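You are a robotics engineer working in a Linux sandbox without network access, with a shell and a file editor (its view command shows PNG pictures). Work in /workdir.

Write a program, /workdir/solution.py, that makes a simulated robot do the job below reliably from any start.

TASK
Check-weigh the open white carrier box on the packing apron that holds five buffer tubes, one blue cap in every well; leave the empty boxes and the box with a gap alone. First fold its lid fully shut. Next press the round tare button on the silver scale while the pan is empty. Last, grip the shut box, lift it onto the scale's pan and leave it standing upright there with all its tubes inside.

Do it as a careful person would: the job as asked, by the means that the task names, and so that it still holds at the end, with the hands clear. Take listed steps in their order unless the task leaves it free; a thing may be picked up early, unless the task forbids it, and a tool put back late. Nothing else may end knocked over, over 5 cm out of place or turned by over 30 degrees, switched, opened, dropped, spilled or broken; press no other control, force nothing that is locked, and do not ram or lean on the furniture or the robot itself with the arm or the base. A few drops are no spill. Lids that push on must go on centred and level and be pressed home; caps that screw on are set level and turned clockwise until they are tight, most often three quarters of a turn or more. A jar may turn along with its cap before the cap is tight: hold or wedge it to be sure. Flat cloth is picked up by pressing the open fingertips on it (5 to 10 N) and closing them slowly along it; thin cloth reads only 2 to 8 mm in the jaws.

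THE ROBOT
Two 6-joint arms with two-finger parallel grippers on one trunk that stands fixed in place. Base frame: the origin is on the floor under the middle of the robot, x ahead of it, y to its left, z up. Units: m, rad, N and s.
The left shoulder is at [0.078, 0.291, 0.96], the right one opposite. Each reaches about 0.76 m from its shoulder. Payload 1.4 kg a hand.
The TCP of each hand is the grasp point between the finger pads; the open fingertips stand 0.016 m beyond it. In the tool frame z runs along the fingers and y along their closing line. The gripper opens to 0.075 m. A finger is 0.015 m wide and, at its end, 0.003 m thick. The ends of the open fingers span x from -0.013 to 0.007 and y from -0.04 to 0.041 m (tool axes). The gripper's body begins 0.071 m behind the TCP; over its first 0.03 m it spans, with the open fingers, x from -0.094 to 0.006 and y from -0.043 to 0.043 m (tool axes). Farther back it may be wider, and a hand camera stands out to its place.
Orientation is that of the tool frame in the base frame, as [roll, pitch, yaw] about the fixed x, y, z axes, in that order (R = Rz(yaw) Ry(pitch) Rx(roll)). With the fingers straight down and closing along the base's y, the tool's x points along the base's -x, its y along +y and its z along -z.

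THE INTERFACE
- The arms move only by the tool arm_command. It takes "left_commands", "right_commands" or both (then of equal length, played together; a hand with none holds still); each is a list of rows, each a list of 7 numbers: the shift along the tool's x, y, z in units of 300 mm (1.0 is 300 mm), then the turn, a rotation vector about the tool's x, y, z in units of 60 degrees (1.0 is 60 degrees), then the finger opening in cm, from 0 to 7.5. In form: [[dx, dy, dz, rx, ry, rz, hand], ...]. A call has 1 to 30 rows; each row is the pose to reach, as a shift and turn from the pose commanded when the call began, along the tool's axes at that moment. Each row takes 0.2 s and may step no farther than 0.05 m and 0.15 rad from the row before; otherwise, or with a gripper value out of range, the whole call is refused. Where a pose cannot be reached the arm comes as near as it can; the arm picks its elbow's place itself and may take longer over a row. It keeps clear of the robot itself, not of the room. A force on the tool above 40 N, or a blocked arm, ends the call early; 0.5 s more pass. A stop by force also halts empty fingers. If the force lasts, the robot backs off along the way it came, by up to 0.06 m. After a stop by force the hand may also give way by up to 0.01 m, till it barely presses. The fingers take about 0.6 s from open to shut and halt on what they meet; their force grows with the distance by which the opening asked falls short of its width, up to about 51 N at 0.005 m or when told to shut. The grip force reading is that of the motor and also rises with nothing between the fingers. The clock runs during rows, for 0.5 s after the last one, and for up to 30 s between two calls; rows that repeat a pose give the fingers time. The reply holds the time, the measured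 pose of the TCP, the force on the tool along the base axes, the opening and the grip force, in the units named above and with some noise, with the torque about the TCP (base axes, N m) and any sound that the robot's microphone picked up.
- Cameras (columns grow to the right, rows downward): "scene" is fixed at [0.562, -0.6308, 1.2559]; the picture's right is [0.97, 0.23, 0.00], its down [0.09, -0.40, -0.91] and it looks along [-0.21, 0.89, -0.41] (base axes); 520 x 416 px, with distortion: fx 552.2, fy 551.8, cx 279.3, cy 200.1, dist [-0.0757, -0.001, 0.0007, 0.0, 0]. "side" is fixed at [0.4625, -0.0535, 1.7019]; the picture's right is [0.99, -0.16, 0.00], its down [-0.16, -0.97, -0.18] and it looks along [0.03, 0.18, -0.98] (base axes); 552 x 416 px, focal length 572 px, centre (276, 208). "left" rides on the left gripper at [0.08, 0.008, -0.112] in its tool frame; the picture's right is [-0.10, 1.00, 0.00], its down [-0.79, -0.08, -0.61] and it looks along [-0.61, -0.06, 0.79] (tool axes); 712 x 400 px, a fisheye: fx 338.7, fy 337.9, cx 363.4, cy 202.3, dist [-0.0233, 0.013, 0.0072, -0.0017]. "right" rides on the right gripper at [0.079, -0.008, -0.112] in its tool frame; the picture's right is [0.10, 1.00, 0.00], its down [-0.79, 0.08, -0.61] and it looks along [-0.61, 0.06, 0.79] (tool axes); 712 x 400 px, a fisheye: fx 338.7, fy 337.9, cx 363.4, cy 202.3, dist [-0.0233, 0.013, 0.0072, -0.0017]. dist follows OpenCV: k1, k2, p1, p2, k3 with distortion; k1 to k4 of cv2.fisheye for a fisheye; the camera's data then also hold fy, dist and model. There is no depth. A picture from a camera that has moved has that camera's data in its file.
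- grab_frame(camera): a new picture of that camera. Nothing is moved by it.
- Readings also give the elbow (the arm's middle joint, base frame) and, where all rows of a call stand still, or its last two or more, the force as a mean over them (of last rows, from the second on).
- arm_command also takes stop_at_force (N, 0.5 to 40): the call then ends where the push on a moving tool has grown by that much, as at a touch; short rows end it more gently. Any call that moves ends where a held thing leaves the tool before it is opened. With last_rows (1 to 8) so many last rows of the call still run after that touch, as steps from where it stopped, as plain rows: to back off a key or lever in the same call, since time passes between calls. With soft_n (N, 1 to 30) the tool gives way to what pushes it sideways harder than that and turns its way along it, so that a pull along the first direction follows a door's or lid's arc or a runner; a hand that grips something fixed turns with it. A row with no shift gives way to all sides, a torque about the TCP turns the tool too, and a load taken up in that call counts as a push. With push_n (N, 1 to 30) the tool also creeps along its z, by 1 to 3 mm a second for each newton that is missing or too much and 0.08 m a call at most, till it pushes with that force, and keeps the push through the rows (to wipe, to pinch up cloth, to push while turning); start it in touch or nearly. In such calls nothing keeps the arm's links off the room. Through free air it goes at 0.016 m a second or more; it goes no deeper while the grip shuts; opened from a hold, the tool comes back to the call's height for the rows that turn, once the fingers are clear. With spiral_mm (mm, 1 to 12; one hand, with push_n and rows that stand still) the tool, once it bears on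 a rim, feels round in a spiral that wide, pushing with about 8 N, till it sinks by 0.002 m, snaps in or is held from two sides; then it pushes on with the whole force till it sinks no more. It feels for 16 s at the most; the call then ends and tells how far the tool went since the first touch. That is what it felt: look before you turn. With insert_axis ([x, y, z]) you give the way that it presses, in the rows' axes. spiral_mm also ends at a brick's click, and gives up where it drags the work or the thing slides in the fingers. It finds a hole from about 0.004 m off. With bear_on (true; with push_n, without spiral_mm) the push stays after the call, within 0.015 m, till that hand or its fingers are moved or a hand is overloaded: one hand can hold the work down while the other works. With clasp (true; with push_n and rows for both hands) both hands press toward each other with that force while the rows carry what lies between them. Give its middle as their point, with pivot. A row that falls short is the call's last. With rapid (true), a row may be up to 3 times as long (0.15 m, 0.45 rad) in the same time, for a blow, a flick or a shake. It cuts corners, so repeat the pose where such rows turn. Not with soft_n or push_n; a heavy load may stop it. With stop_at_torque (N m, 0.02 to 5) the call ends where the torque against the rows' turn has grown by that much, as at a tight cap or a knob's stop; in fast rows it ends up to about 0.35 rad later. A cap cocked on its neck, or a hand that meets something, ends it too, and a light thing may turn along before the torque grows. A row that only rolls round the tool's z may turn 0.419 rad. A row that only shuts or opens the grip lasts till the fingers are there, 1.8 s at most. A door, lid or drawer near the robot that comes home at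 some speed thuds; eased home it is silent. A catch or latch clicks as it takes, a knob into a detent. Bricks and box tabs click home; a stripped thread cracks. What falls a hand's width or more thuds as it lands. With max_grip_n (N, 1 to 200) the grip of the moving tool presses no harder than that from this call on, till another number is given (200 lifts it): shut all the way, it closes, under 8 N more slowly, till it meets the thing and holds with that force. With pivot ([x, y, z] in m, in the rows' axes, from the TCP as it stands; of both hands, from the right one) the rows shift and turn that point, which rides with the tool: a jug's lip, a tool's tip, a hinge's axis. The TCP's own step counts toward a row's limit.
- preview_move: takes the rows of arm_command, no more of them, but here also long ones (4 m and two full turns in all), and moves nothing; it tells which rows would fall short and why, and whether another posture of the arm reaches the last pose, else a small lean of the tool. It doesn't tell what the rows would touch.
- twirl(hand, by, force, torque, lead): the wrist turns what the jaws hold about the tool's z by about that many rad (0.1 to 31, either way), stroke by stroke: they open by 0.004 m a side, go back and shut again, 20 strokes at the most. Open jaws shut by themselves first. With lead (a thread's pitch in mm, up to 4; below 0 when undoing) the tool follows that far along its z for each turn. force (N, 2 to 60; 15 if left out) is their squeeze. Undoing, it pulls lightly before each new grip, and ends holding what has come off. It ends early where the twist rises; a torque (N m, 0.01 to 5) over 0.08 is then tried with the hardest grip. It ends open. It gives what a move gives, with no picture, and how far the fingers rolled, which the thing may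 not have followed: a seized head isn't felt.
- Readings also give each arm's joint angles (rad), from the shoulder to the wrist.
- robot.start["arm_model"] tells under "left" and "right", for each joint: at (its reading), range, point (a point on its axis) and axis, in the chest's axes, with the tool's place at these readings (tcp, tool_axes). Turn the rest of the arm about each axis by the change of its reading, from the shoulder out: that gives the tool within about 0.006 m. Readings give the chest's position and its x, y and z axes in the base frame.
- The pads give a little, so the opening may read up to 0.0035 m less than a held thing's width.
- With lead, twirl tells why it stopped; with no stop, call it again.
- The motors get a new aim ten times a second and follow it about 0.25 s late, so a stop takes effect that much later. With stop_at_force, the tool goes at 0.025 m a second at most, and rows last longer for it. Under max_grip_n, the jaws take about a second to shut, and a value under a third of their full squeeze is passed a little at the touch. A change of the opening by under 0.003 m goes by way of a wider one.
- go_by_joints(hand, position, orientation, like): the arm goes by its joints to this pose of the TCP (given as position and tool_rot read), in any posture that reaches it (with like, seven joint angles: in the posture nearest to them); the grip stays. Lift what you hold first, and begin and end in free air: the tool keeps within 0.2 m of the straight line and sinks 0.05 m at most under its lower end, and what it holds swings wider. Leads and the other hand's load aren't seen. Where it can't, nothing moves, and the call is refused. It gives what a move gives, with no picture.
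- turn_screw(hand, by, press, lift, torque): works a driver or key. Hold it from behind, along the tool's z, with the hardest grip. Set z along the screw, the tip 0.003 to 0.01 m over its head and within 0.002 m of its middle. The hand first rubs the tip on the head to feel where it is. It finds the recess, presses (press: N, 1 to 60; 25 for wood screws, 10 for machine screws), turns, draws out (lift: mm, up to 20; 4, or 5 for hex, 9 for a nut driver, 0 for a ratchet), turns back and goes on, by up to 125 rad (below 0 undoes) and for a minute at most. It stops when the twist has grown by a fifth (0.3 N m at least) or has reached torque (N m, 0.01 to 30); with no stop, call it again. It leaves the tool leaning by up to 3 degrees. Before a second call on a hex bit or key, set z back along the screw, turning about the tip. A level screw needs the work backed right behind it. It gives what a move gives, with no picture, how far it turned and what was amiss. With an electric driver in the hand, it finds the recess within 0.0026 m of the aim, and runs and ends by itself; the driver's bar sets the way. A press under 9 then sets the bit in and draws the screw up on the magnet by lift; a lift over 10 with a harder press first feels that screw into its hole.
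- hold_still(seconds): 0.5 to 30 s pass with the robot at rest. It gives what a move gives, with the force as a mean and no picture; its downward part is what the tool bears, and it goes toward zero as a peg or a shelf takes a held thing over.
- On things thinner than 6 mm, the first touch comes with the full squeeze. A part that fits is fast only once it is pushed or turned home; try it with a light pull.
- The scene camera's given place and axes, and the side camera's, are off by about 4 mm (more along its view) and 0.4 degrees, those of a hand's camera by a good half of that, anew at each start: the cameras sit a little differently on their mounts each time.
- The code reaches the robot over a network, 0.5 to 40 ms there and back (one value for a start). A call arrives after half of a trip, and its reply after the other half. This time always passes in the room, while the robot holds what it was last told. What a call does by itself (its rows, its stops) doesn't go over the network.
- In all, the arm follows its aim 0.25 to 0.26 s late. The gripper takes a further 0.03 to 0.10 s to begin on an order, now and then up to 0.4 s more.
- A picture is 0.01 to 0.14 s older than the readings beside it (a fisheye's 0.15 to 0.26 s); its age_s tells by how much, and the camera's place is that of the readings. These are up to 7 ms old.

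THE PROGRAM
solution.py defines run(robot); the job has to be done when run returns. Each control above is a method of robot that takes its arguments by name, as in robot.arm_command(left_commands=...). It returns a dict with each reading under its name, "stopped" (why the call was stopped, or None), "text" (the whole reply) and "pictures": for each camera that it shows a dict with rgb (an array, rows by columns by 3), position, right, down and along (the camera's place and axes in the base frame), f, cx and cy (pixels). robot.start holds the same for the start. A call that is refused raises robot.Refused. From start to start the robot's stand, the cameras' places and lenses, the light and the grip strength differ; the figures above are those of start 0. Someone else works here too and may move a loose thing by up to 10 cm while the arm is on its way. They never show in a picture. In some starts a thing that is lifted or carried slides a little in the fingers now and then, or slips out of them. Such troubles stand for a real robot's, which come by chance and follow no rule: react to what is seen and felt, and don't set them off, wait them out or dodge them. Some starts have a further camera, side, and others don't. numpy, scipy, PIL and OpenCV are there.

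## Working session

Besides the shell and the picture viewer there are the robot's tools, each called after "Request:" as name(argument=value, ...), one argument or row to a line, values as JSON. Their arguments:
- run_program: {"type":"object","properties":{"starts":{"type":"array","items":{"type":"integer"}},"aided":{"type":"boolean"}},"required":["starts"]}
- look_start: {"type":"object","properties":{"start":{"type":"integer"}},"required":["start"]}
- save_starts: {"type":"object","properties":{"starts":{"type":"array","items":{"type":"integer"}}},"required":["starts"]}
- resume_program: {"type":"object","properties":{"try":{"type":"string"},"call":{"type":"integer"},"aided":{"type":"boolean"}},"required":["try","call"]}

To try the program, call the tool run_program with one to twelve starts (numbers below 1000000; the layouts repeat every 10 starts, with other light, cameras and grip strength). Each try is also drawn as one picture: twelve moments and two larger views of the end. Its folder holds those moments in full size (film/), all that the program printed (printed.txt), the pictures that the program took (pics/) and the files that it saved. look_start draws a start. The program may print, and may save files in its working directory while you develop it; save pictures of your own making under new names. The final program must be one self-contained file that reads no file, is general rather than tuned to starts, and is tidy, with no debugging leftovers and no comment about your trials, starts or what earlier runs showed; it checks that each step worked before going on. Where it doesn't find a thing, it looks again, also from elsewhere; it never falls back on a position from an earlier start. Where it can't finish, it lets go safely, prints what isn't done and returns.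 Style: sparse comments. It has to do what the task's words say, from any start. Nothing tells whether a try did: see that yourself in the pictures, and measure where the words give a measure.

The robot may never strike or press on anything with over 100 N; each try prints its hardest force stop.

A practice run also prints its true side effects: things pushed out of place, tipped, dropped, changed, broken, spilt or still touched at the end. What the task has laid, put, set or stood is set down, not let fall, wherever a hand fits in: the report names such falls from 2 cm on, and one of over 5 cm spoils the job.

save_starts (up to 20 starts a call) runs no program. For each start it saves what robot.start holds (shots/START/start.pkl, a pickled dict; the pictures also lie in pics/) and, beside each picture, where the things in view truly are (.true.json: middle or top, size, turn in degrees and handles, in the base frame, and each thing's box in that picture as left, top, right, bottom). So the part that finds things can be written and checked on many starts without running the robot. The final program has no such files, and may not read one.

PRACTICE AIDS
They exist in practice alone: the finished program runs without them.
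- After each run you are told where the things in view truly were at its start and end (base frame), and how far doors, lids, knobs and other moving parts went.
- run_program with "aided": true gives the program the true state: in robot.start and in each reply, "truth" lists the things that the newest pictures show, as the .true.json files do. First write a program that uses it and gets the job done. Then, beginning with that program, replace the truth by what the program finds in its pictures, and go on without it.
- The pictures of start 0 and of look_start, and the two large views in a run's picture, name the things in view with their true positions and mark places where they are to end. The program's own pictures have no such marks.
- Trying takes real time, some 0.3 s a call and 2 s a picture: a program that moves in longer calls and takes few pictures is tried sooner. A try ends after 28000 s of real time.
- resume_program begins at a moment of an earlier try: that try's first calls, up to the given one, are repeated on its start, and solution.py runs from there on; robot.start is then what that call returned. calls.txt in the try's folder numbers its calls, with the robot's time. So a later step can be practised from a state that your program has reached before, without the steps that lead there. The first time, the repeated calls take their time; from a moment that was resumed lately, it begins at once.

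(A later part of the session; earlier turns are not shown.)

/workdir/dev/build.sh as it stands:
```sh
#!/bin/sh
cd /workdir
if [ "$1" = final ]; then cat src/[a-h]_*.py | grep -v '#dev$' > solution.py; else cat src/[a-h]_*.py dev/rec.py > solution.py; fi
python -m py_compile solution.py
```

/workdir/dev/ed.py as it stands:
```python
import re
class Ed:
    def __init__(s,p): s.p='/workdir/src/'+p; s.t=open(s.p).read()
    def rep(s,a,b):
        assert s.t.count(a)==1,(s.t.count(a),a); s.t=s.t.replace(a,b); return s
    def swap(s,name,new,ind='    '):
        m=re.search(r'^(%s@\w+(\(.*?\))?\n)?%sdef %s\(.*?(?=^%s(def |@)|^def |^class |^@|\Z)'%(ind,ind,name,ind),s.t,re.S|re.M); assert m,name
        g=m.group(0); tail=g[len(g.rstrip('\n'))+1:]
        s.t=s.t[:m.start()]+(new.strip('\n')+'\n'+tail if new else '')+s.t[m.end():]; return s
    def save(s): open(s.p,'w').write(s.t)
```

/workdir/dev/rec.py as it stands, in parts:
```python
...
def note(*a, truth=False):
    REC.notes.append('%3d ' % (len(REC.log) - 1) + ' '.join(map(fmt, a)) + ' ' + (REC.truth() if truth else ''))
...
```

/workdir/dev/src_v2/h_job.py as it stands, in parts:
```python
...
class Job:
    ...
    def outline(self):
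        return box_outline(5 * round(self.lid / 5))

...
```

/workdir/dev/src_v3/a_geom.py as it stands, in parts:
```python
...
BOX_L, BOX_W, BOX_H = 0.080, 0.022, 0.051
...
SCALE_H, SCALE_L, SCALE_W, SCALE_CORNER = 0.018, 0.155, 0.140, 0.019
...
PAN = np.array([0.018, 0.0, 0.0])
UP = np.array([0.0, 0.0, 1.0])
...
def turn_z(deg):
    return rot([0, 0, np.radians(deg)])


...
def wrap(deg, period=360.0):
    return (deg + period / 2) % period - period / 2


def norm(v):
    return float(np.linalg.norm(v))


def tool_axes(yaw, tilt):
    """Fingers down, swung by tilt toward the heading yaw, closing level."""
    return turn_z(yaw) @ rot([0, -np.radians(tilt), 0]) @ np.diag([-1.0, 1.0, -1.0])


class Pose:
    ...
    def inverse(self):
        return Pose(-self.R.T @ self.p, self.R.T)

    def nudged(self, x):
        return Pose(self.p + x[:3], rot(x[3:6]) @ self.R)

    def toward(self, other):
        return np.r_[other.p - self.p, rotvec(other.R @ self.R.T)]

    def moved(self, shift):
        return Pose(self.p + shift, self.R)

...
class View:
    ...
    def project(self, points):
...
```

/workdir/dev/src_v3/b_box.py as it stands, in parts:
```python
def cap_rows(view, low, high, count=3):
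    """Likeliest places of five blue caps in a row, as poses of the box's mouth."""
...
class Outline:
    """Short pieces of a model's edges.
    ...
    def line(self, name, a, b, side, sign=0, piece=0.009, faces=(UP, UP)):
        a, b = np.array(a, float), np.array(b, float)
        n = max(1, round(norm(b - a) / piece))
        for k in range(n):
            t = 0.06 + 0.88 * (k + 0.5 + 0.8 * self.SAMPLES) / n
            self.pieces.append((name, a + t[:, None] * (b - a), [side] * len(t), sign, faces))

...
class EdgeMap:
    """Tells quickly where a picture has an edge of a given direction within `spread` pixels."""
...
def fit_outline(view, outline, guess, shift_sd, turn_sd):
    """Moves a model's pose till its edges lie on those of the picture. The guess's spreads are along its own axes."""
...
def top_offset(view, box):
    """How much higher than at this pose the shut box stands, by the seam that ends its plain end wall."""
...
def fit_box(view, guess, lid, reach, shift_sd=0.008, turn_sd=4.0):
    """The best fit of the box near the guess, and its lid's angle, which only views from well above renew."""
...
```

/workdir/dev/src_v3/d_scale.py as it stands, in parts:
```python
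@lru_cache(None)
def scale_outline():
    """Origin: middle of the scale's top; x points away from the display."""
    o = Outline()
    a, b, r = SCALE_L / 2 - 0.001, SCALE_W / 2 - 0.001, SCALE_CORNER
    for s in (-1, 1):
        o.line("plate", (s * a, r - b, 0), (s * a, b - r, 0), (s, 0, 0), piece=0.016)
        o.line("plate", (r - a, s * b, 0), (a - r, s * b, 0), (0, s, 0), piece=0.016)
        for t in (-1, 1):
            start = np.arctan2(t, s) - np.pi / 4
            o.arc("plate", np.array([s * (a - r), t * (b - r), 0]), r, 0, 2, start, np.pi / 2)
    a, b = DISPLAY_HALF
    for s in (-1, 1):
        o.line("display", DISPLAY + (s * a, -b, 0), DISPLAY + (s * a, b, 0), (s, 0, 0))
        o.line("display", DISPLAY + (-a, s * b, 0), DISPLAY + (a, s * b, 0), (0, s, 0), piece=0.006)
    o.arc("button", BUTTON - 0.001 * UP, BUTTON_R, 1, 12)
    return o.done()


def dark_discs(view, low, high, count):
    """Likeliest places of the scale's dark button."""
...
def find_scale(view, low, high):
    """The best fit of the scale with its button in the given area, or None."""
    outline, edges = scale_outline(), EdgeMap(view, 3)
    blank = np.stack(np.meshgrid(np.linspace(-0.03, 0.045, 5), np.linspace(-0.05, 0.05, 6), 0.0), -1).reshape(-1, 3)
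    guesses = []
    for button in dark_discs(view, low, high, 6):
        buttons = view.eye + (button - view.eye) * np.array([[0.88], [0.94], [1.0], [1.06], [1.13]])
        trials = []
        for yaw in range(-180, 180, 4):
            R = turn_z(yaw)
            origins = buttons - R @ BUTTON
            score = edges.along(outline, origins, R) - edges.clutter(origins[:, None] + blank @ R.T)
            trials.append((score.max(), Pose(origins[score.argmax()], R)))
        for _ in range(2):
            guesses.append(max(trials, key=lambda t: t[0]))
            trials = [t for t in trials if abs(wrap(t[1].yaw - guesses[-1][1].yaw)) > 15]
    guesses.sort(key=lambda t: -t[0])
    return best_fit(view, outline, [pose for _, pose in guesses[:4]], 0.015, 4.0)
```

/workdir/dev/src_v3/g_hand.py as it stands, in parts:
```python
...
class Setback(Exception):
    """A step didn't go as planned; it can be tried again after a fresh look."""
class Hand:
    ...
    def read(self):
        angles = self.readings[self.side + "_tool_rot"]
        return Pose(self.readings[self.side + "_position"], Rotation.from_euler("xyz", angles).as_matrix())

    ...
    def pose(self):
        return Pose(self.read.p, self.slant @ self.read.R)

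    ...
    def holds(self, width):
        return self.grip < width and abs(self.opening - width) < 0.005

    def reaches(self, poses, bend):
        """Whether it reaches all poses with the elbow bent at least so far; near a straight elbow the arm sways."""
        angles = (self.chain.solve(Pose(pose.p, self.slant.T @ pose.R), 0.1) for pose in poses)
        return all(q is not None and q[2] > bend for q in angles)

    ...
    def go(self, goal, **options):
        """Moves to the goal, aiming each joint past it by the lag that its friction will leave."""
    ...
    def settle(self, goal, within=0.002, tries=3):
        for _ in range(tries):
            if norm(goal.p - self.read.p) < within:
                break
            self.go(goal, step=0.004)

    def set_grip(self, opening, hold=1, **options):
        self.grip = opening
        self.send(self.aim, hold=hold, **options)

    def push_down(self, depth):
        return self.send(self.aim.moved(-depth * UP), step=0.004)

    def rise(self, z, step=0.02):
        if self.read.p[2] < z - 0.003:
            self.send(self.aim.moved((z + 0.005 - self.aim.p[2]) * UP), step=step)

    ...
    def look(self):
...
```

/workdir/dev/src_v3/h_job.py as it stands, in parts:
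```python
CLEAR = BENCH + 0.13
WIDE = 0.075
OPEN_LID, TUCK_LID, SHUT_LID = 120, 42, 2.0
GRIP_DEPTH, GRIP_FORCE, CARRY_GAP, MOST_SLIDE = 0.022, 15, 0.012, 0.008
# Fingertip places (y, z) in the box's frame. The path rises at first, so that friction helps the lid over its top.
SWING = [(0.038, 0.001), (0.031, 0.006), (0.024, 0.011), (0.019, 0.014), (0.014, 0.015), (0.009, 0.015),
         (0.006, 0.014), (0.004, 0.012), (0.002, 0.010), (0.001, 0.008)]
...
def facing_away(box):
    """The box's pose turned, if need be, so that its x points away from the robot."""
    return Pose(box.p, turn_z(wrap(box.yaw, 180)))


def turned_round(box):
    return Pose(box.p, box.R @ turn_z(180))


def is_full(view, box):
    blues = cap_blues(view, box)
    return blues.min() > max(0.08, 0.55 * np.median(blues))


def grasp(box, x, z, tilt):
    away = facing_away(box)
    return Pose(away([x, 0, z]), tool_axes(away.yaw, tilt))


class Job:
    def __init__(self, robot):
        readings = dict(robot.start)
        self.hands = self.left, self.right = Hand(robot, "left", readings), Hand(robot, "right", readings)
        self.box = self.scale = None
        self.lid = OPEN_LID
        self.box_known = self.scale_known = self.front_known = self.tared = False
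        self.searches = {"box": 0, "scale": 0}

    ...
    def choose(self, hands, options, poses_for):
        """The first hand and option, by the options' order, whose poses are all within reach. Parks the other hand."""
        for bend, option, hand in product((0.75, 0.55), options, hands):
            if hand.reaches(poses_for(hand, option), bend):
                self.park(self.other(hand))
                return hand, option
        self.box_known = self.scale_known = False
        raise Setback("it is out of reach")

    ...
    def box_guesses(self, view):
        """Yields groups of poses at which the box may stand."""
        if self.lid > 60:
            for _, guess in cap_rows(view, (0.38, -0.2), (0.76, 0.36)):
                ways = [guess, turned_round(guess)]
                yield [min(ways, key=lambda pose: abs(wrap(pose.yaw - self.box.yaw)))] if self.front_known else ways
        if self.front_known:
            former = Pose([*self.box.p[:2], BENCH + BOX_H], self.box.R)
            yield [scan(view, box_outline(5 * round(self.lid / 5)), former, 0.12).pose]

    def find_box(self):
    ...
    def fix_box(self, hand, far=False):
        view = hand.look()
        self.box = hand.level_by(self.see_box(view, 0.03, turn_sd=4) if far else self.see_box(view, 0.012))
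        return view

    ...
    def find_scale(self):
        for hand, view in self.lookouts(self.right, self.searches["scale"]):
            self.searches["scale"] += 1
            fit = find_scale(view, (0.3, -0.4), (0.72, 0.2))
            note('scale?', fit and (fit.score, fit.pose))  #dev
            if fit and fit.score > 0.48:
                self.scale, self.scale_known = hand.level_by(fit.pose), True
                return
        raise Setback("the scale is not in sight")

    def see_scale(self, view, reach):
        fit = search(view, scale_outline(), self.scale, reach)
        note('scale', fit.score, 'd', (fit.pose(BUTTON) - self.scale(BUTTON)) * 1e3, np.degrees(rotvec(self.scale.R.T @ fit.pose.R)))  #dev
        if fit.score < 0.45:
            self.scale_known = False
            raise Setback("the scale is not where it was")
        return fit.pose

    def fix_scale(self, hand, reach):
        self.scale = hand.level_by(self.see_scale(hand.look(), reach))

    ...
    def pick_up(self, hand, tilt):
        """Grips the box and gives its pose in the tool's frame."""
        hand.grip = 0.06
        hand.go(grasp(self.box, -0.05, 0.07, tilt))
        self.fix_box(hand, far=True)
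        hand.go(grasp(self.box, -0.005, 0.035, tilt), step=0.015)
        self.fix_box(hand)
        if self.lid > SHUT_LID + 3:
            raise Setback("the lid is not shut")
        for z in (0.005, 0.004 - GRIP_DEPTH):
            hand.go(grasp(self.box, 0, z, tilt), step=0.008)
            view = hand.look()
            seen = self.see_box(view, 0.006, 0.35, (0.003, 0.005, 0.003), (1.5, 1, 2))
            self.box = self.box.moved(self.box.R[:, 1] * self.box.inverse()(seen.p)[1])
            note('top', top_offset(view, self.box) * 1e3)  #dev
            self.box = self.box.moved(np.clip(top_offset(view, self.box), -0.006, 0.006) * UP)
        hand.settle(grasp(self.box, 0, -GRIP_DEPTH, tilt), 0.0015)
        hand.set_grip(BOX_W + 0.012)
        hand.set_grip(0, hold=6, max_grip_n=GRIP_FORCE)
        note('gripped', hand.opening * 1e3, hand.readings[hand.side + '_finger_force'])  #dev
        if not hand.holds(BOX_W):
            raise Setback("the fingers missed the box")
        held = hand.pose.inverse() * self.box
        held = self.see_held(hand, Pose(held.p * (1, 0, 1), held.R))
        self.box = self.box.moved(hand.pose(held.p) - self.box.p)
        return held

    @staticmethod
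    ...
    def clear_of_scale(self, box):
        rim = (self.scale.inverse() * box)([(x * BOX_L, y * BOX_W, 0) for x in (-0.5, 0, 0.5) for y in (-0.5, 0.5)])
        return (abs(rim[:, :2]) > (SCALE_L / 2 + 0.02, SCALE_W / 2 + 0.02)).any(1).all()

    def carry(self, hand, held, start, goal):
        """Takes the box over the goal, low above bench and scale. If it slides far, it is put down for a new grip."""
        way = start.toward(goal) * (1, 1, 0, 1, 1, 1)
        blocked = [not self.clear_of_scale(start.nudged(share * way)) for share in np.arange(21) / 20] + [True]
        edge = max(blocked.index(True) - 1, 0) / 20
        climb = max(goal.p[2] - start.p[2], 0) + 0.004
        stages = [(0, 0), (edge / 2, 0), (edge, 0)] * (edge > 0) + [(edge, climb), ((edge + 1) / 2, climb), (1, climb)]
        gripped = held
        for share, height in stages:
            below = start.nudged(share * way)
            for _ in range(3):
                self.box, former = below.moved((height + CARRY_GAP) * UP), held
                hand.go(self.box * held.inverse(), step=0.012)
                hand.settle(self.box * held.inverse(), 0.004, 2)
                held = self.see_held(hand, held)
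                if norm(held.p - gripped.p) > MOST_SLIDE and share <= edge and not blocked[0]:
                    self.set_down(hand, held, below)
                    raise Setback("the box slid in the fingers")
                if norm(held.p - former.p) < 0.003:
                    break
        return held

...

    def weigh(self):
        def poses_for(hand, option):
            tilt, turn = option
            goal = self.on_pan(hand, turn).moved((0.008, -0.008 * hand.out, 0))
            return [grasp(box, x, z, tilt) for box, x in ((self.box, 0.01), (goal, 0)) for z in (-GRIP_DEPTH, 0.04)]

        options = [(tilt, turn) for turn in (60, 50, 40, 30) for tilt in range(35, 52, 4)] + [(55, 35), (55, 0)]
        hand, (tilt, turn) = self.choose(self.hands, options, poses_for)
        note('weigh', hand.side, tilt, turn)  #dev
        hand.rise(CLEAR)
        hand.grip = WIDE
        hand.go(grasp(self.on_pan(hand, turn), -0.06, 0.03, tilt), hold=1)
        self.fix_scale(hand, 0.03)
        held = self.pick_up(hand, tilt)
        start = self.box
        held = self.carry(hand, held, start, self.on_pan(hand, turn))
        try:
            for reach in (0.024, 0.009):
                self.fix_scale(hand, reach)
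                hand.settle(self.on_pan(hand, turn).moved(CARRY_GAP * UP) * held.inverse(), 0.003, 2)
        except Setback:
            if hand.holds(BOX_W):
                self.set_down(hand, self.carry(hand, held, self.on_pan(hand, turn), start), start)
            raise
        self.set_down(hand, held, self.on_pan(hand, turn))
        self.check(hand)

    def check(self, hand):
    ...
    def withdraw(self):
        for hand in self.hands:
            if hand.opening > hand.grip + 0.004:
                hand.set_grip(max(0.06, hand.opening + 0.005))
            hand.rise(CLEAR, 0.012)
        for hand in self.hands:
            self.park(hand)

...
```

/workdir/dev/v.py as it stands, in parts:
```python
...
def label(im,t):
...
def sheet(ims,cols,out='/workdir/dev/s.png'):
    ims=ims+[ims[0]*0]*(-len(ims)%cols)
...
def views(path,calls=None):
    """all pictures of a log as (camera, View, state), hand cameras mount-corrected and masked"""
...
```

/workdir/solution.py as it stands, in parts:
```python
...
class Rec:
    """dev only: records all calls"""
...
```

```bash
cd /workdir/dev && python - <<'E'
from ed import Ed
e=Ed('h_job.py')
e.rep("GRIP_DEPTH, GRIP_FORCE, CARRY_GAP, MOST_SLIDE = 0.022, 15, 0.012, 0.008\n","GRIP_DEPTH, GRIP_FORCE, CARRY_GAP, MOST_SLIDE = 0.022, 15, 0.012, 0.008\nEASY_BEND, LEAST_BEND = 0.75, 0.55\n")
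e.rep("product((0.75, 0.55)","product((EASY_BEND, LEAST_BEND)")
e.rep("self.box = self.scale = None","self.box = self.scale = self.held = None")
e.rep("self.front_known = self.tared = False","self.front_known = self.tared = self.handed_over = False")
e.rep('''def grasp(box, x, z, tilt):
    away = facing_away(box)
    return Pose(away([x, 0, z]), tool_axes(away.yaw, tilt))
''','''def grasp(box, x, z, tilt):
    away = facing_away(box)
    return Pose(away([x, 0, z]), tool_axes(away.yaw, tilt))


def grasps(boxes, tilt):
    """The poses that a hand must reach to take or leave the box at these places."""
    return [grasp(box, 0.01, z, tilt) for box in boxes for z in (-GRIP_DEPTH, 0.04)]


def area_ahead(view):
    return (0.33, view.eye[1] - 0.3), (0.76, view.eye[1] + 0.3)
''')
e.rep("cap_rows(view, (0.38, -0.2), (0.76, 0.36))","cap_rows(view, *area_ahead(view))")
e.rep("find_scale(view, (0.3, -0.4), (0.72, 0.2))","find_scale(view, *area_ahead(view))")
e.swap('on_pan','''
    def standing_at(self, point, turn):
        """The box's pose with its foot on this point of the scale's frame, turned against the scale."""
        yaw = wrap(self.scale.yaw, 180) + turn
        return Pose(self.scale(point + BOX_H * UP), turn_z(yaw + self.box.yaw - facing_away(self.box).yaw))
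''')
e.rep('''"""Grips the box and gives its pose in the tool's frame."""''','''"""Grips the box; `held` is then its pose in the tool's frame."""''')
e.rep('''        note('gripped', hand.opening * 1e3, hand.readings[hand.side + '_finger_force'])  #dev
        if not hand.holds(BOX_W):
            raise Setback("the fingers missed the box")
        held = hand.pose.inverse() * self.box
        held = self.see_held(hand, Pose(held.p * (1, 0, 1), held.R))
        self.box = self.box.moved(hand.pose(held.p) - self.box.p)
        return held
''','''        note('gripped', hand.opening * 1e3, hand.readings[hand.side + '_finger_force'])  #dev
        if not hand.holds(BOX_W):
            raise Setback("the fingers missed the box")
        self.see_held(hand)
        self.box = Pose(hand.pose(self.held.p), self.box.R)
''')
e.rep('''        hand.set_grip(BOX_W + 0.012)
        hand.set_grip(0, hold=6''','''        self.held = hand.pose.inverse() * self.box
        self.held.p[1] = 0
        hand.set_grip(BOX_W + 0.012)
        hand.set_grip(0, hold=6''')
e.swap('see_held','''
    def see_held(self, hand):
        """Keeps track of the box in the fingers, and gives how far it has slid since the last look."""
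        slide = top_offset(hand.look(), hand.pose * self.held)
        note('held', hand.opening * 1e3, slide * 1e3, self.held.p * 1e3, hand.pose * self.held, truth=True)  #dev
        if not hand.holds(BOX_W):
            raise Setback("the box slipped out")
        self.held = self.held.moved(slide * self.held.R[:, 2])
        return slide
''')
e.swap('carry','''
    def carry(self, hand, start, goal):
        """Takes the box over the goal, low above bench and scale. A long slide on the way there calls for a new grip."""
        way = start.toward(goal) * (1, 1, 0, 1, 1, 1)
        blocked = [not self.clear_of_scale(start.nudged(share * way)) for share in np.arange(21) / 20] + [True]
        edge = max(blocked.index(True) - 1, 0) / 20
        climb = max(goal.p[2] - start.p[2], 0) + 0.004
        low = [(0, 0), (edge / 2, 0), (edge, 0)] if edge else []
        high = [(edge, climb), ((edge + 1) / 2, climb), (1, climb)] if edge < 1 else []
        slid = 0
        for share, height in low + high:
            self.box = start.nudged(share * way).moved((height + CARRY_GAP) * UP)
            for _ in range(3):
                hand.go(self.box * self.held.inverse(), step=0.012)
                hand.settle(self.box * self.held.inverse(), 0.004, 2)
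                slide = self.see_held(hand)
                slid += slide
                if abs(slid) > MOST_SLIDE and share <= edge and not blocked[0]:
                    raise Setback("the box slid in the fingers")
                if abs(slide) < 0.003:
                    break

    def carry_to_pan(self, hand, turn):
        start = self.box
        self.carry(hand, start, self.standing_at(PAN, turn))
        try:
            for reach in (0.024, 0.009):
                self.fix_scale(hand, reach)
                hand.settle(self.standing_at(PAN + CARRY_GAP * UP, turn) * self.held.inverse(), 0.003, 2)
        except Setback:
            if hand.holds(BOX_W):
                self.carry(hand, self.standing_at(PAN, turn), start)
            raise
        self.box = self.standing_at(PAN, turn).moved((-CREEP, 0, 0.004))
        hand.go(self.box * self.held.inverse(), step=0.004)
''')
e.rep("MOST_SLIDE = 0.022, 15, 0.012, 0.008\n","MOST_SLIDE = 0.022, 15, 0.012, 0.008\nCREEP = 0.004  # the soft arm gives forward by this much as it bears down\n")
e.swap('set_down','''
    def set_down(self, hand):
        """Lowers a held box till the arm bears on it with more than its joints' friction, and lets go."""
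        if not hand.holds(BOX_W):
            return
        heights = [np.inf, hand.read.p[2]]
        for _ in range(20):
            hand.push_down(0.004)
            heights.append(hand.read.p[2])
            note('down', ((hand.pose * self.held).p - self.box.p) * 1e3, (hand.aim.p - hand.read.p) * 1e3, truth=True)  #dev
            if heights[-3] - heights[-1] < 0.0015 and heights[-1] - hand.aim.p[2] > 0.0115:
                break
        hand.push_down(-0.008)
        self.box = Pose(hand.pose(self.held.p), self.box.R)
        hand.look(); note(truth=True)  #dev
        hand.set_grip(BOX_W + 0.012, hold=2)
        hand.set_grip(0.06)
        hand.go(hand.pose.moved(0.05 * UP - 0.02 * facing_away(self.box).R[:, 0]), step=0.01)

    def hand_over(self):
        """Stands the box beside the scale, turned toward the hand that works on the scale's side."""
        side = np.sign(self.scale.inverse()(self.box.p)[1])
        goal = self.standing_at(np.array([-0.06, side * 0.135, -SCALE_H]), 25 * side)
        hand, tilt = self.choose(self.hands, range(35, 56, 4), lambda hand, t: grasps([self.box, goal], t))
        note('weigh', hand.side, tilt, 'over')  #dev
        hand.rise(CLEAR)
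        try:
            self.pick_up(hand, tilt)
            self.carry(hand, self.box, goal)
        finally:
            self.set_down(hand)
        self.handed_over = True
''')
e.swap('weigh','''
    def weigh(self):
        def poses_for(hand, option):
            tilt, turn = option
            return grasps([self.box, self.standing_at(PAN, -turn * hand.out)], tilt)

        options = [(tilt, turn) for turn in (60, 50, 40, 30) for tilt in range(35, 52, 4)] + [(55, 35), (55, 0)]
        if not (self.handed_over or any(hand.reaches(poses_for(hand, o), EASY_BEND) for hand in self.hands for o in options)):
            self.hand_over()
        hand, (tilt, turn) = self.choose(self.hands, options, poses_for)
        note('weigh', hand.side, tilt, turn)  #dev
        hand.rise(CLEAR)
        hand.grip = WIDE
        hand.go(grasp(self.standing_at(PAN, -turn * hand.out), -0.06, 0.03, tilt), hold=1)
        self.fix_scale(hand, 0.03)
        try:
            self.pick_up(hand, tilt)
            self.carry_to_pan(hand, -turn * hand.out)
        finally:
            self.set_down(hand)
        self.check(hand)
''')
e.save()
E
cat > t27.py <<'E'
from v import *
exec(open('/workdir/src/g_hand.py').read()); exec(open('/workdir/src/h_job.py').read())
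import re
for d in sorted(glob.glob('/workdir/runs/01[4578]_start*')):
    N=open(d+'/notes.txt').read()
    b=sorted({int(c) for c in re.findall(r'(\d+) box\?',N)})[:1]; s=sorted({int(c) for c in re.findall(r'(\d+) scale\?',N)})[:1]
    o=[]
    for n,v,st in views(d+'/log.pkl',set(b+s)):
        if st['call'] in b:
            for sc,g in cap_rows(v,*area_ahead(v)):
                fit,lid=max((fit_box(v,x,120,.009) for x in (g,turned_round(g))),key=lambda f:f[0].score)
                ok=fit.score>.5 and is_full(v,fit.pose); o.append('%.2f%s'%(fit.score,np.round(fit.pose.p[:2]*1e3) if ok else ''))
                if ok: break
        else:
            f=find_scale(v,*area_ahead(v)); o.append('| %.2f %s'%(f.score,np.round(f.pose.p[:2]*1e3)))
    print(d[-11:],*o,flush=True)
E
./build.sh; time python t27.py
```

```text
014_start12 0.82[552. 100.] | 0.61 [ 512. -113.]
014_start13 0.67[612. 134.] | 0.61 [559. -52.]
014_start14 0.73[561.  44.] | 0.65 [ 518. -148.]
014_start15 0.79[562. 100.] | 0.58 [522. -92.]
014_start16 0.68[598. 157.] | 0.60 [560. -42.]
014_start17 0.72 0.16 0.16 | 0.74 [ 522. -150.]
/014_start5 0.80[564. 102.] | 0.71 [521. -91.]
/014_start6 0.74[594. 158.] | 0.42 [558. -44.]
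015_start18 0.82[563.  87.] | 0.45 [ 743. -206.]
015_start19 0.72[552.  54.] | 0.71 [ 520. -147.]
015_start20 0.67[613. 136.] | 0.63 [570. -52.]
015_start21 0.29 0.41 0.76[540.  60.] | 0.68 [ 520. -148.]
015_start22 0.76[552. 102.] | 0.63 [ 517. -112.]
015_start23 0.64[627. 137.] | 0.64 [557. -51.]
015_start24 0.77[561.  46.] | 0.72 [ 522. -143.]
015_start25 0.80[562.  99.] | 0.70 [521. -92.]
015_start26 0.65[597. 158.] | 0.56 [560. -43.]
015_start27 0.75 0.13 0.22 | 0.79 [ 523. -151.]
015_start28 0.84[562.  87.] | 0.52 [515. -96.]
015_start29 0.72[551.  53.] | 0.77 [ 520. -146.]
017_start17 0.72 0.26 0.27 | 0.71 [ 522. -150.]
/017_start2 0.75[554. 101.] | 0.76 [ 517. -114.]
017_start21 0.23 0.75[539.  60.] | 0.65 [ 525. -148.]
017_start24 0.77[564.  43.] | 0.76 [ 519. -145.]
017_start29 0.70[551.  52.] | 0.71 [ 522. -147.]
/017_start6 0.73[594. 158.] | 0.54 [561. -42.]
018_start30 0.68[612. 136.] | 0.59 [570. -52.]
018_start31 0.74[538.  60.] | 0.76 [ 521. -149.]
018_start32 0.79[551.  99.] | 0.70 [ 516. -113.]
018_start33 0.66[611. 135.] | 0.57 [556. -53.]
018_start34 0.71[563.  45.] | 0.78 [ 518. -145.]
018_start35 0.80[564.  98.] | 0.68 [520. -93.]
real	1m7.390s
user	1m7.127s
sys	0m0.453s
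```

```bash
cd /workdir/dev && grep -h "scale?\|box?" ../runs/015_start18/notes.txt ../runs/014_start6/notes.txt ../runs/015_start27/notes.txt | cut -c1-120; cat > t28.py <<'E'
from v import *
exec(open('/workdir/src/g_hand.py').read()); exec(open('/workdir/src/h_job.py').read())
import re
ims=[]
for run,kind in (('015_start18','scale'),('014_start6','scale'),('015_start27','box'),('017_start17','box')):
    d='/workdir/runs/'+run; N=open(d+'/notes.txt').read()
    c=sorted({int(c) for c in re.findall(r'(\d+) %s\?'%kind,N)})[:1]
    for n,v,st in views(d+'/log.pkl',set(c)):
        im=v.rgb[...,::-1].astype(np.uint8).copy()
        if kind=='scale':
            for i,p in enumerate(dark_discs(v,*area_ahead(v),10)): u=v.project(p).round().astype(int); cv2.putText(im,str(i),tuple(map(int,u)),0,.4,(0,0,255),1)
        else:
            for i,(s,g) in enumerate(cap_rows(v,*area_ahead(v),6)):
                u=v.project(g([(-.03,0,0),(.03,0,0)])).round().astype(int); cv2.line(im,tuple(map(int,u[0])),tuple(map(int,u[1])),(0,0,255),1); cv2.putText(im,'%d %.3f'%(i,s),tuple(map(int,u[0])),0,.4,(0,255,0),1)
        ims.append(label(im,run))
sheet(ims,2)
E
python t28.py
```

```text
  4 box? 0.82 120 [17.3 16.3 16.7 16.6 17.2] [563  87 881][-2 -4  1] | lid 120.0 [550 100 845] 0 0
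 86 scale? (0.46 [ 740 -206  797][ -1   6 -88]) 
 89 scale? (0.53 [526 -99 841][1 0 5]) 
  4 box? 0.74 115 [19.  19.  19.4 19.8 19.6] [593 158 859][ 2  4 -3] | lid 120.0 [600 150 845] 0 0
 79 scale? (0.42 [558 -44 842][-3  0  2]) 
 82 scale? (0.56 [574 -44 832][-1 -1  3]) 
  4 box? 0.75 115 [20.3 19.8  8.5  7.1  8.7] [573  39 895][-3 -6  2] | lid 120.0 [550  50 845] 0 0
  4 box? 0.11 0.00 [ 0.  -0.3 -1.2 -3.8 -4.9] [556 -46 884][  0   2 -51] | lid 120.0 [550  50 845] 0 0
  4 box? 0.24 44.1 [-10.7 -10.2  -9.9 -10.1 -14.6] [611   0 870][  0   2 156] | lid 120.0 [550  50 845] 0 0
  7 box? 0.75 120 [19.3 18.8 18.3 18.7 19.2] [566  27 888][-5 -6  2] | lid 120.0 [550  50 845] 0 0
 94 scale? (0.79 [ 524 -152  842][ 3  0 -3]) 
```

View /workdir/dev/s.png

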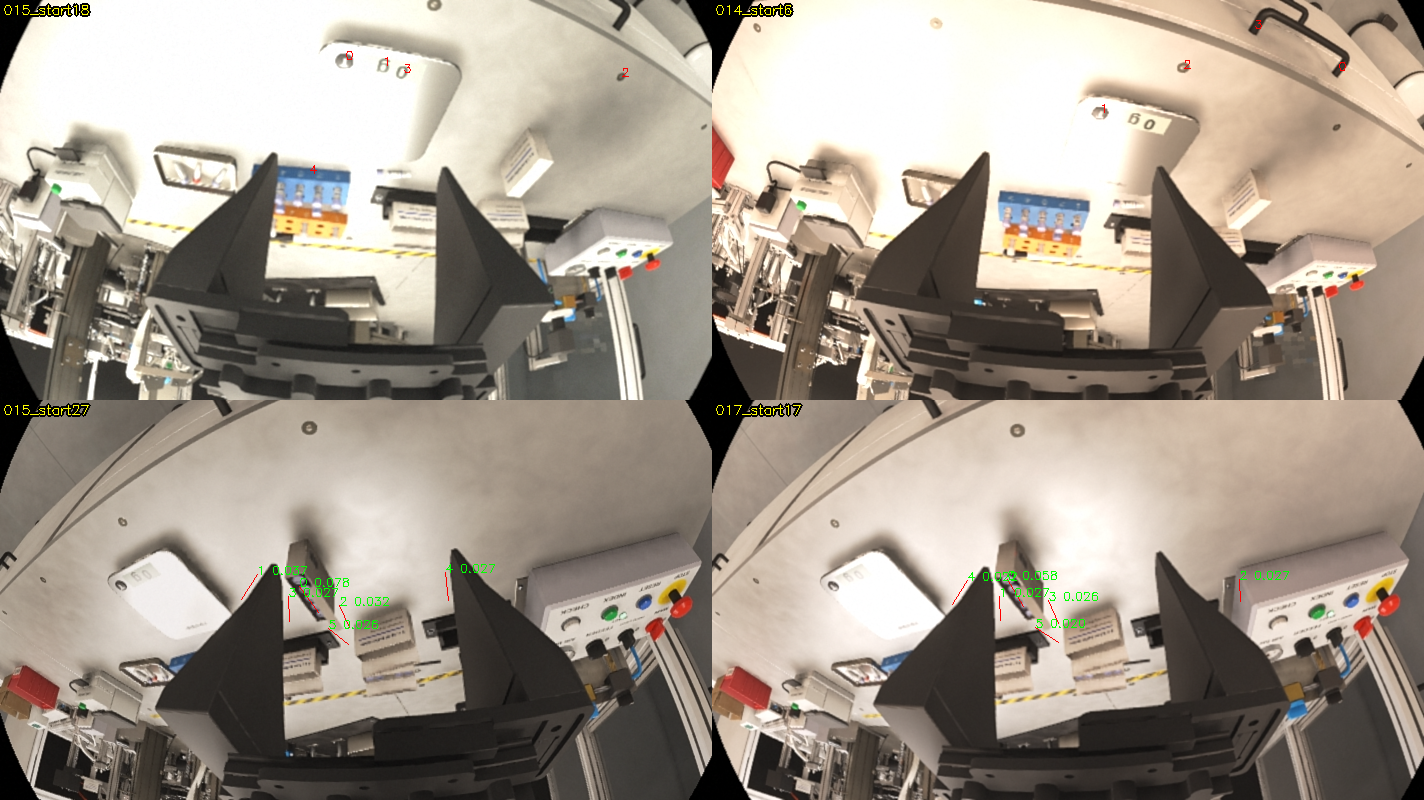

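```bash
cd /workdir/dev && python - <<'E'
from ed import Ed
e=Ed('d_scale.py')
e.rep('''def scale_outline():
    """Origin: middle of the scale's top; x points away from the display."""
    o = Outline()
''','''def scale_outline(bare=False):
    """Origin: middle of the scale's top; x points away from the display."""
    o = Outline()
    if bare:
        o.blank(np.array([0.008, 0, 0]), (0.036, 0, 0), (0, 0.05, 0), UP)
''')
e.rep('''    outline, edges = scale_outline(), EdgeMap(view, 3)
    blank = np.stack(np.meshgrid(np.linspace(-0.03, 0.045, 5), np.linspace(-0.05, 0.05, 6), 0.0), -1).reshape(-1, 3)
''','''    outline, edges = scale_outline(bare=True), EdgeMap(view, 3)
    blank = outline.blanks[0][0][::2]
''')
e.save()
E
cat > t29.py <<'E'
from v import *
exec(open('/workdir/src/g_hand.py').read()); exec(open('/workdir/src/h_job.py').read())
import re
allfits=[]
def best_fit(view, outline, guesses, shift_sd, turn_sd):
    allfits[:]=[fit_outline(view, outline, pose, shift_sd, turn_sd) for pose in guesses]
    return max(allfits,key=lambda f:f.score,default=None)
for d in sorted(glob.glob('/workdir/runs/01[4578]_start*')):
    N=open(d+'/notes.txt').read()
    b=sorted({int(c) for c in re.findall(r'(\d+) box\?',N)})[:1]; s=sorted({int(c) for c in re.findall(r'(\d+) scale\?',N)})
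    o=[]
    for n,v,st in views(d+'/log.pkl',set(b+s)):
        T={0:(.57,-.05),1:(.52,-.15),2:(.52,-.1)}[int(d.split('start')[1])%10%3 if int(d.split('start')[1])%10!=9 else 1]
        f=find_scale(v,*area_ahead(v))
        true=[x.score for x in allfits if norm(x.pose.p[:2]-T)<.035 and abs(x.pose.yaw)<10]; false=[x.score for x in allfits if not(norm(x.pose.p[:2]-T)<.035 and abs(x.pose.yaw)<10)]
        o.append('%s %2.0f/%2.0f'%(n[0],100*max(true+[0]),100*max(false+[0])))
    print(d[-11:],*o,sep='  ',flush=True)
E
time python t29.py
```

```text
014_start12  l  0/ 0  r  0/ 0
014_start13  l  0/ 0  r  0/ 0
014_start14  l  0/ 0  r  0/ 0
014_start15  l  0/ 0  r  0/ 0
014_start16  l  0/ 0  r  0/ 0
014_start17  l  0/ 0  r  0/ 0
/014_start5  l  0/ 0  r  0/ 0
/014_start6  l  0/ 0  r  0/ 0  r  0/ 0
015_start18  l  0/ 0  r  0/ 0  r  0/ 0
015_start19  l  0/ 0  r  0/ 0
015_start20  l  0/ 0  r  0/ 0
015_start21  l  0/ 0  r  0/ 0
015_start22  l  0/ 0  r  0/ 0
015_start23  l  0/ 0  r  0/ 0
015_start24  l  0/ 0  r  0/ 0
015_start25  l  0/ 0  r  0/ 0
015_start26  l  0/ 0  r  0/ 0
015_start27  l  0/ 0  r  0/ 0
015_start28  l  0/ 0  r  0/ 0
015_start29  l  0/ 0  r  0/ 0
017_start17  l  0/ 0  r  0/ 0
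/017_start2  l  0/ 0  r  0/ 0
017_start21  l  0/ 0  r  0/ 0
017_start24  l  0/ 0  r  0/ 0
017_start29  l  0/ 0  r  0/ 0
/017_start6  l  0/ 0  r  0/ 0  r  0/ 0
018_start30  l  0/ 0  r  0/ 0
018_start31  l  0/ 0  r  0/ 0  r  0/ 0  r  0/ 0
018_start32  l  0/ 0  r  0/ 0  r  0/ 0  r  0/ 0  r  0/ 0
018_start33  l  0/ 0  r  0/ 0  r  0/ 0
018_start34  l  0/ 0  r  0/ 0  r  0/ 0  r  0/ 0  r  0/ 0
018_start35  l  0/ 0  r  0/ 0  r  0/ 0  r  0/ 0  r  0/ 0
real	0m46.559s
user	0m46.072s
sys	0m0.679s
```

```bash
cd /workdir/dev && sed -i 's/^for d in sorted/import v as _v; _v.best_fit=best_fit\nfor d in sorted/' t29.py && python t29.py
```

```text
014_start12  l  0/29  r 60/32
014_start13  l 51/38  r 60/37
014_start14  l  0/32  r 64/26
014_start15  l  0/29  r 57/32
014_start16  l 57/30  r 59/36
014_start17  l  0/38  r 73/34
/014_start5  l  0/27  r 70/35
/014_start6  l 59/38  r 41/37  r 55/33
015_start18  l  0/36  r 40/27  r 49/29
015_start19  l  0/30  r 70/35
015_start20  l 59/33  r 62/38
015_start21  l  0/32  r 67/33
015_start22  l  0/33  r 62/33
015_start23  l 59/38  r 61/32
015_start24  l  0/34  r 70/38
015_start25  l  0/35  r 69/34
015_start26  l 65/35  r 55/34
015_start27  l  0/37  r 78/34
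015_start28  l  0/16  r 51/32
015_start29  l  0/24  r 76/32
017_start17  l  0/35  r 70/26
/017_start2  l  0/31  r 75/21
017_start21  l  0/33  r 64/33
017_start24  l  0/35  r 75/33
017_start29  l  0/29  r 70/32
/017_start6  l 59/36  r 53/37  r 59/32
018_start30  l 56/36  r 58/33
018_start31  l  0/37  r 75/37  r  0/37  r 80/42
018_start32  l  0/24  r 69/28  r  0/35  r  0/36  r 63/37
018_start33  l 52/30  r 56/38  r 49/33
018_start34  l  0/37  r 77/34  r  0/33  r 79/37  r 71/37
018_start35  l  0/30  r 67/32  r  0/34  r  0/40  r 64/46
```

```bash
cd /workdir && grep -h " scale 0\.[0-4]" runs/01[4578]_start*/notes.txt | cut -c1-90; echo; grep -h " box 0\.[0-4]" runs/01[4578]_start*/notes.txt | cut -c1-120; echo; cat runs/01[4578]_start*/notes.txt | awk '$2=="scale"{print $3}' | sort -n | awk '{a[NR]=$1} END{for(i=1;i<=NR;i+=int(NR/25))printf "%s ",a[i]}'
```

```text
124 scale 0.39 d [ 5.8  2.9 -8.4] [-0.1 -2.1 -2.9] 
185 scale 0.47 d [3.1 1.6 0.5] [-0.4 -1.3  0.8] 
126 scale 0.35 d [-22.1   4.4  22. ] [ 0.1 -0.4  0.7] 
107 scale 0.22 d [ 24.4 -16.1  16.7] [ 1.  -1.5  0. ] 
115 scale 0.20 d [-34.7 -10.9   4. ] [-2.4  2.5 -7.6] 
 96 scale 0.24 d [-14.3   2.2 -16.9] [-4.8  1.1  4.2] 
126 scale 0.38 d [-1.8 16.7 22.9] [-0.3 -0.4 -0.9] 
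122 scale 0.23 d [-39.    6.5 -10.5] [ 5.   0.5 -7.3] 

 42 box 0.35 lid 23.0 d [-3.2  0.   2.2] [-0.5 -0.7 -0.6] | lid 22.5 [550  50 845] 0 0
117 box 0.47 lid 0.48 d [-7.  -0.8  4.8] [ 0.1 -0.2  0. ] | lid -0.0 [554  48 846] 0 0
 42 box 0.30 lid 60 d [ 1.  -2.4  2.8] [ 1.9 -0.2  0.1] | lid 19.2 [600 149 845] 0 0
160 box 0.40 lid 10.2 d [-0.8 -0.2  0.8] [ 0.1 -1.9 -1.7] | lid -0.0 [550 -36 845] 24 0
 42 box 0.49 lid 41.5 d [10.2  3.8 -8.5] [-2.3 -0.5 -0.6] | lid 33.9 [550 100 845] 0 0
 45 box 0.45 lid 18.0 d [ 8.2  5.5 -5.5] [-8.4 -0.1  0.1] | lid 21.5 [550  99 846] 0 2
 43 box 0.43 lid 20.3 d [ 2.7  0.6 -9.4] [2.5 2.3 0.7] | lid 31.6 [601 149 845] 0 0
121 box 0.48 lid 0.00 d [0.9 1.3 1. ] [-0.3  0.1 -0.3] | lid -0.0 [603 152 846] -1 1
 42 box 0.49 lid 21.0 d [-1.6 -0.4  2.4] [-0.5 -0.2 -0.1] | lid 21.0 [600 149 845] 0 0
 66 box 0.30 lid 41.5 d [ 15.6 -18.8   2.2] [-3.   1.5  1.1] | lid -0.0 [552  48 845] 0 0
 49 box 0.40 lid 43.5 d [11.9  4.6 -9.8] [-2.5  1.  -1.3] | lid 34.6 [550  49 845] 0 0
 45 box 0.46 lid 39.4 d [ 9.5  3.2 -8.5] [0.3 0.4 0.2] | lid 27.1 [550  98 845] 0 0
166 box 0.49 lid 0.00 d [-8.1  2.   7.6] [-1.   2.   1.6] | lid -0.0 [546  11 846] 8 0
 52 box 0.40 lid 45.2 d [ 0.7 -0.5  1.2] [ 0.  -0.1  0.2] | lid 22.1 [550  49 845] 0 0
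 55 box 0.38 lid 45.2 d [ 0.9 -0.2  1. ] [-0.1 -0.5  0.1] | lid 22.0 [550  49 845] 0 0
229 box 0.47 lid 0.00 d [ 1.5  0.3 -0.9] [ 0.1 -0.9 -0. ] | lid -0.0 [ 543 -151  863] 60 0
 49 box 0.46 lid 43.9 d [-1.8 -0.6  0.8] [ 0.8 -0.  -0.1] | lid 33.5 [550  49 845] 0 0
 52 box 0.37 lid 43.9 d [-1.  -2.7  1.5] [ 3.8 -0.4  2.3] | lid 20.5 [550  47 846] 0 4
 44 box 0.39 lid 55 d [15.1  2.7 -7.2] [-0.9  0.8  0.1] | lid 44.9 [599 148 845] 0 0
  7 box 0.18 lid 1.7 d [ 6.4 -0.5 31.6] [-4.3  0.3  2. ] | lid 120.0 [600 150 845] 0 0
 18 box 0.29 lid 130 d [ 12.6 -22.2  33.5] [2.3 5.8 2.3] | lid 120.0 [600 150 845] 0 0
 72 box 0.19 lid 0.00 d [ 8.5 24.3 10.2] [0.3 0.5 2.2] | lid 20.7 [600 148 845] 0 0
 13 box 0.31 lid 110 d [-1.8  0.6  0.3] [-0.8  1.  -2.2] | lid 120.0 [550  50 845] 0 0
 59 box 0.47 lid 38.8 d [15.4  1.4 -6.2] [1.2 0.4 0. ] | lid 27.2 [550  49 845] 0 0
140 box 0.17 lid 4.1 d [ -2.  -30.6  11. ] [-3.   2.3  1. ] | lid -0.0 [553  49 845] 0 0
  7 box 0.22 lid 90 d [16.7 40.3 20.9] [-9.7 -3.9 -3.6] | lid 120.0 [550 100 845] 0 0
 18 box 0.33 lid 125 d [-16.6  29.   -2.7] [ 0.4 -1.5  2.9] | lid 120.0 [550 100 845] 0 0
 52 box 0.30 lid 50 d [23.8 14.2  5.4] [-4.6  3.6  2.8] | lid 22.2 [601 149 845] -1 0
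128 box 0.34 lid 115 d [-15.8   9.1  12.1] [-1.9  0.4 -0.6] | lid -0.0 [605 149 845] -1 0
  7 box 0.28 lid 130 d [ 11.1 -28.3  29. ] [-0.   3.3  1.5] | lid 120.0 [550 100 845] 0 0
 15 box 0.46 lid 20.8 d [-0.7 -2.9 -0.5] [ 0.3 -0.9  0.4] | lid 120.0 [550 100 845] 0 0
 21 box 0.22 lid 130 d [27.4 -6.6 20.9] [3.2 6.1 2.4] | lid 120.0 [550 100 845] 0 0

0.20 0.52 0.57 0.58 0.59 0.60 0.61 0.62 0.63 0.64 0.64 0.64 0.65 0.66 0.66 0.66 0.67 0.67 0.68 0.68 0.69 0.70 0.70 0.71 0.71 0.72 0.73 
```

```bash
cd /workdir/dev && python - <<'E'
from ed import Ed
Ed('h_job.py').rep('fit.score > 0.48','fit.score > 0.45').rep('''        if fit.score < 0.45:
            self.scale_known''','''        if fit.score < 0.42:
            self.scale_known''').save()
E
cat > shift.py <<'E'


# dev: rearranges the open box first, or forces the hand-over
_run2 = run
def run(robot):
    global REC
    bx, by = [x['centre'][:2] for x in robot.start['truth'] if x['name'] == 'carrier box'][0]
    bx, by = min([x['centre'][:2] for x in robot.start['truth'] if x['name'] == 'carrier box'])
    rng = np.random.default_rng(int(np.asarray(robot.start['pictures']['left']['rgb']).sum()))
    plan = PLANS[round(by * 100)]; plan = plan[rng.integers(len(plan))]
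    if plan == 'over':
        w = Job.weigh
        def weigh(self):
            if not self.handed_over: self.hand_over()
            w(self)
        Job.weigh = weigh
        return _run2(robot)
    REC = Rec(robot); j = Job(REC); j.find_box(); h = j.left; t = 51
    h.grip = 0.05; h.go(grasp(j.box, -.05, .07, 45)); j.fix_box(h, far=True)
    h.go(grasp(j.box, -.07, .02, t)); j.fix_box(h, far=True)
    h.grip = .04; h.go(grasp(j.box, -.07, -.025, t), step=.01); h.settle(grasp(j.box, -.033, -.028, t))
    h.set_grip(0, hold=6, max_grip_n=20); j.held = h.pose.inverse() * j.box
    h.go(j.box.moved(.012 * UP) * j.held.inverse(), step=.005)
    j.box = Pose([plan[0], plan[1], j.box.p[2] + .012], turn_z(plan[2] + j.box.yaw - facing_away(j.box).yaw))
    h.go(j.box * j.held.inverse(), step=.01)
    for _ in range(10):
        h.push_down(.004)
        if h.read.p[2] - h.aim.p[2] > .011: break
    h.push_down(-.007); h.set_grip(.045, hold=3); h.go(h.pose.moved(-.04 * facing_away(j.box).R[:, 0] + .01 * UP), step=.01); j.withdraw()
    print('moved', plan)
    class Later:
        start = {**robot.start, **h.readings}
        def __getattr__(s, n): return getattr(robot, n)
    Job.__init__.__defaults__ = None
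    init = Job.__init__
    def init2(s, r):
        init(s, r)
        for a, b in zip(s.hands, j.hands): a.aim = b.aim
    Job.__init__ = init2
    _run2(Later())
PLANS = {15: ['over'], 10: [(.45, .12, -10), (.47, .04, 12)], 5: [(.53, -.015, 8), (.46, 0, 10)]}
E
./build.sh && cat shift.py >> ../solution.py
```

```text
(no output)
```

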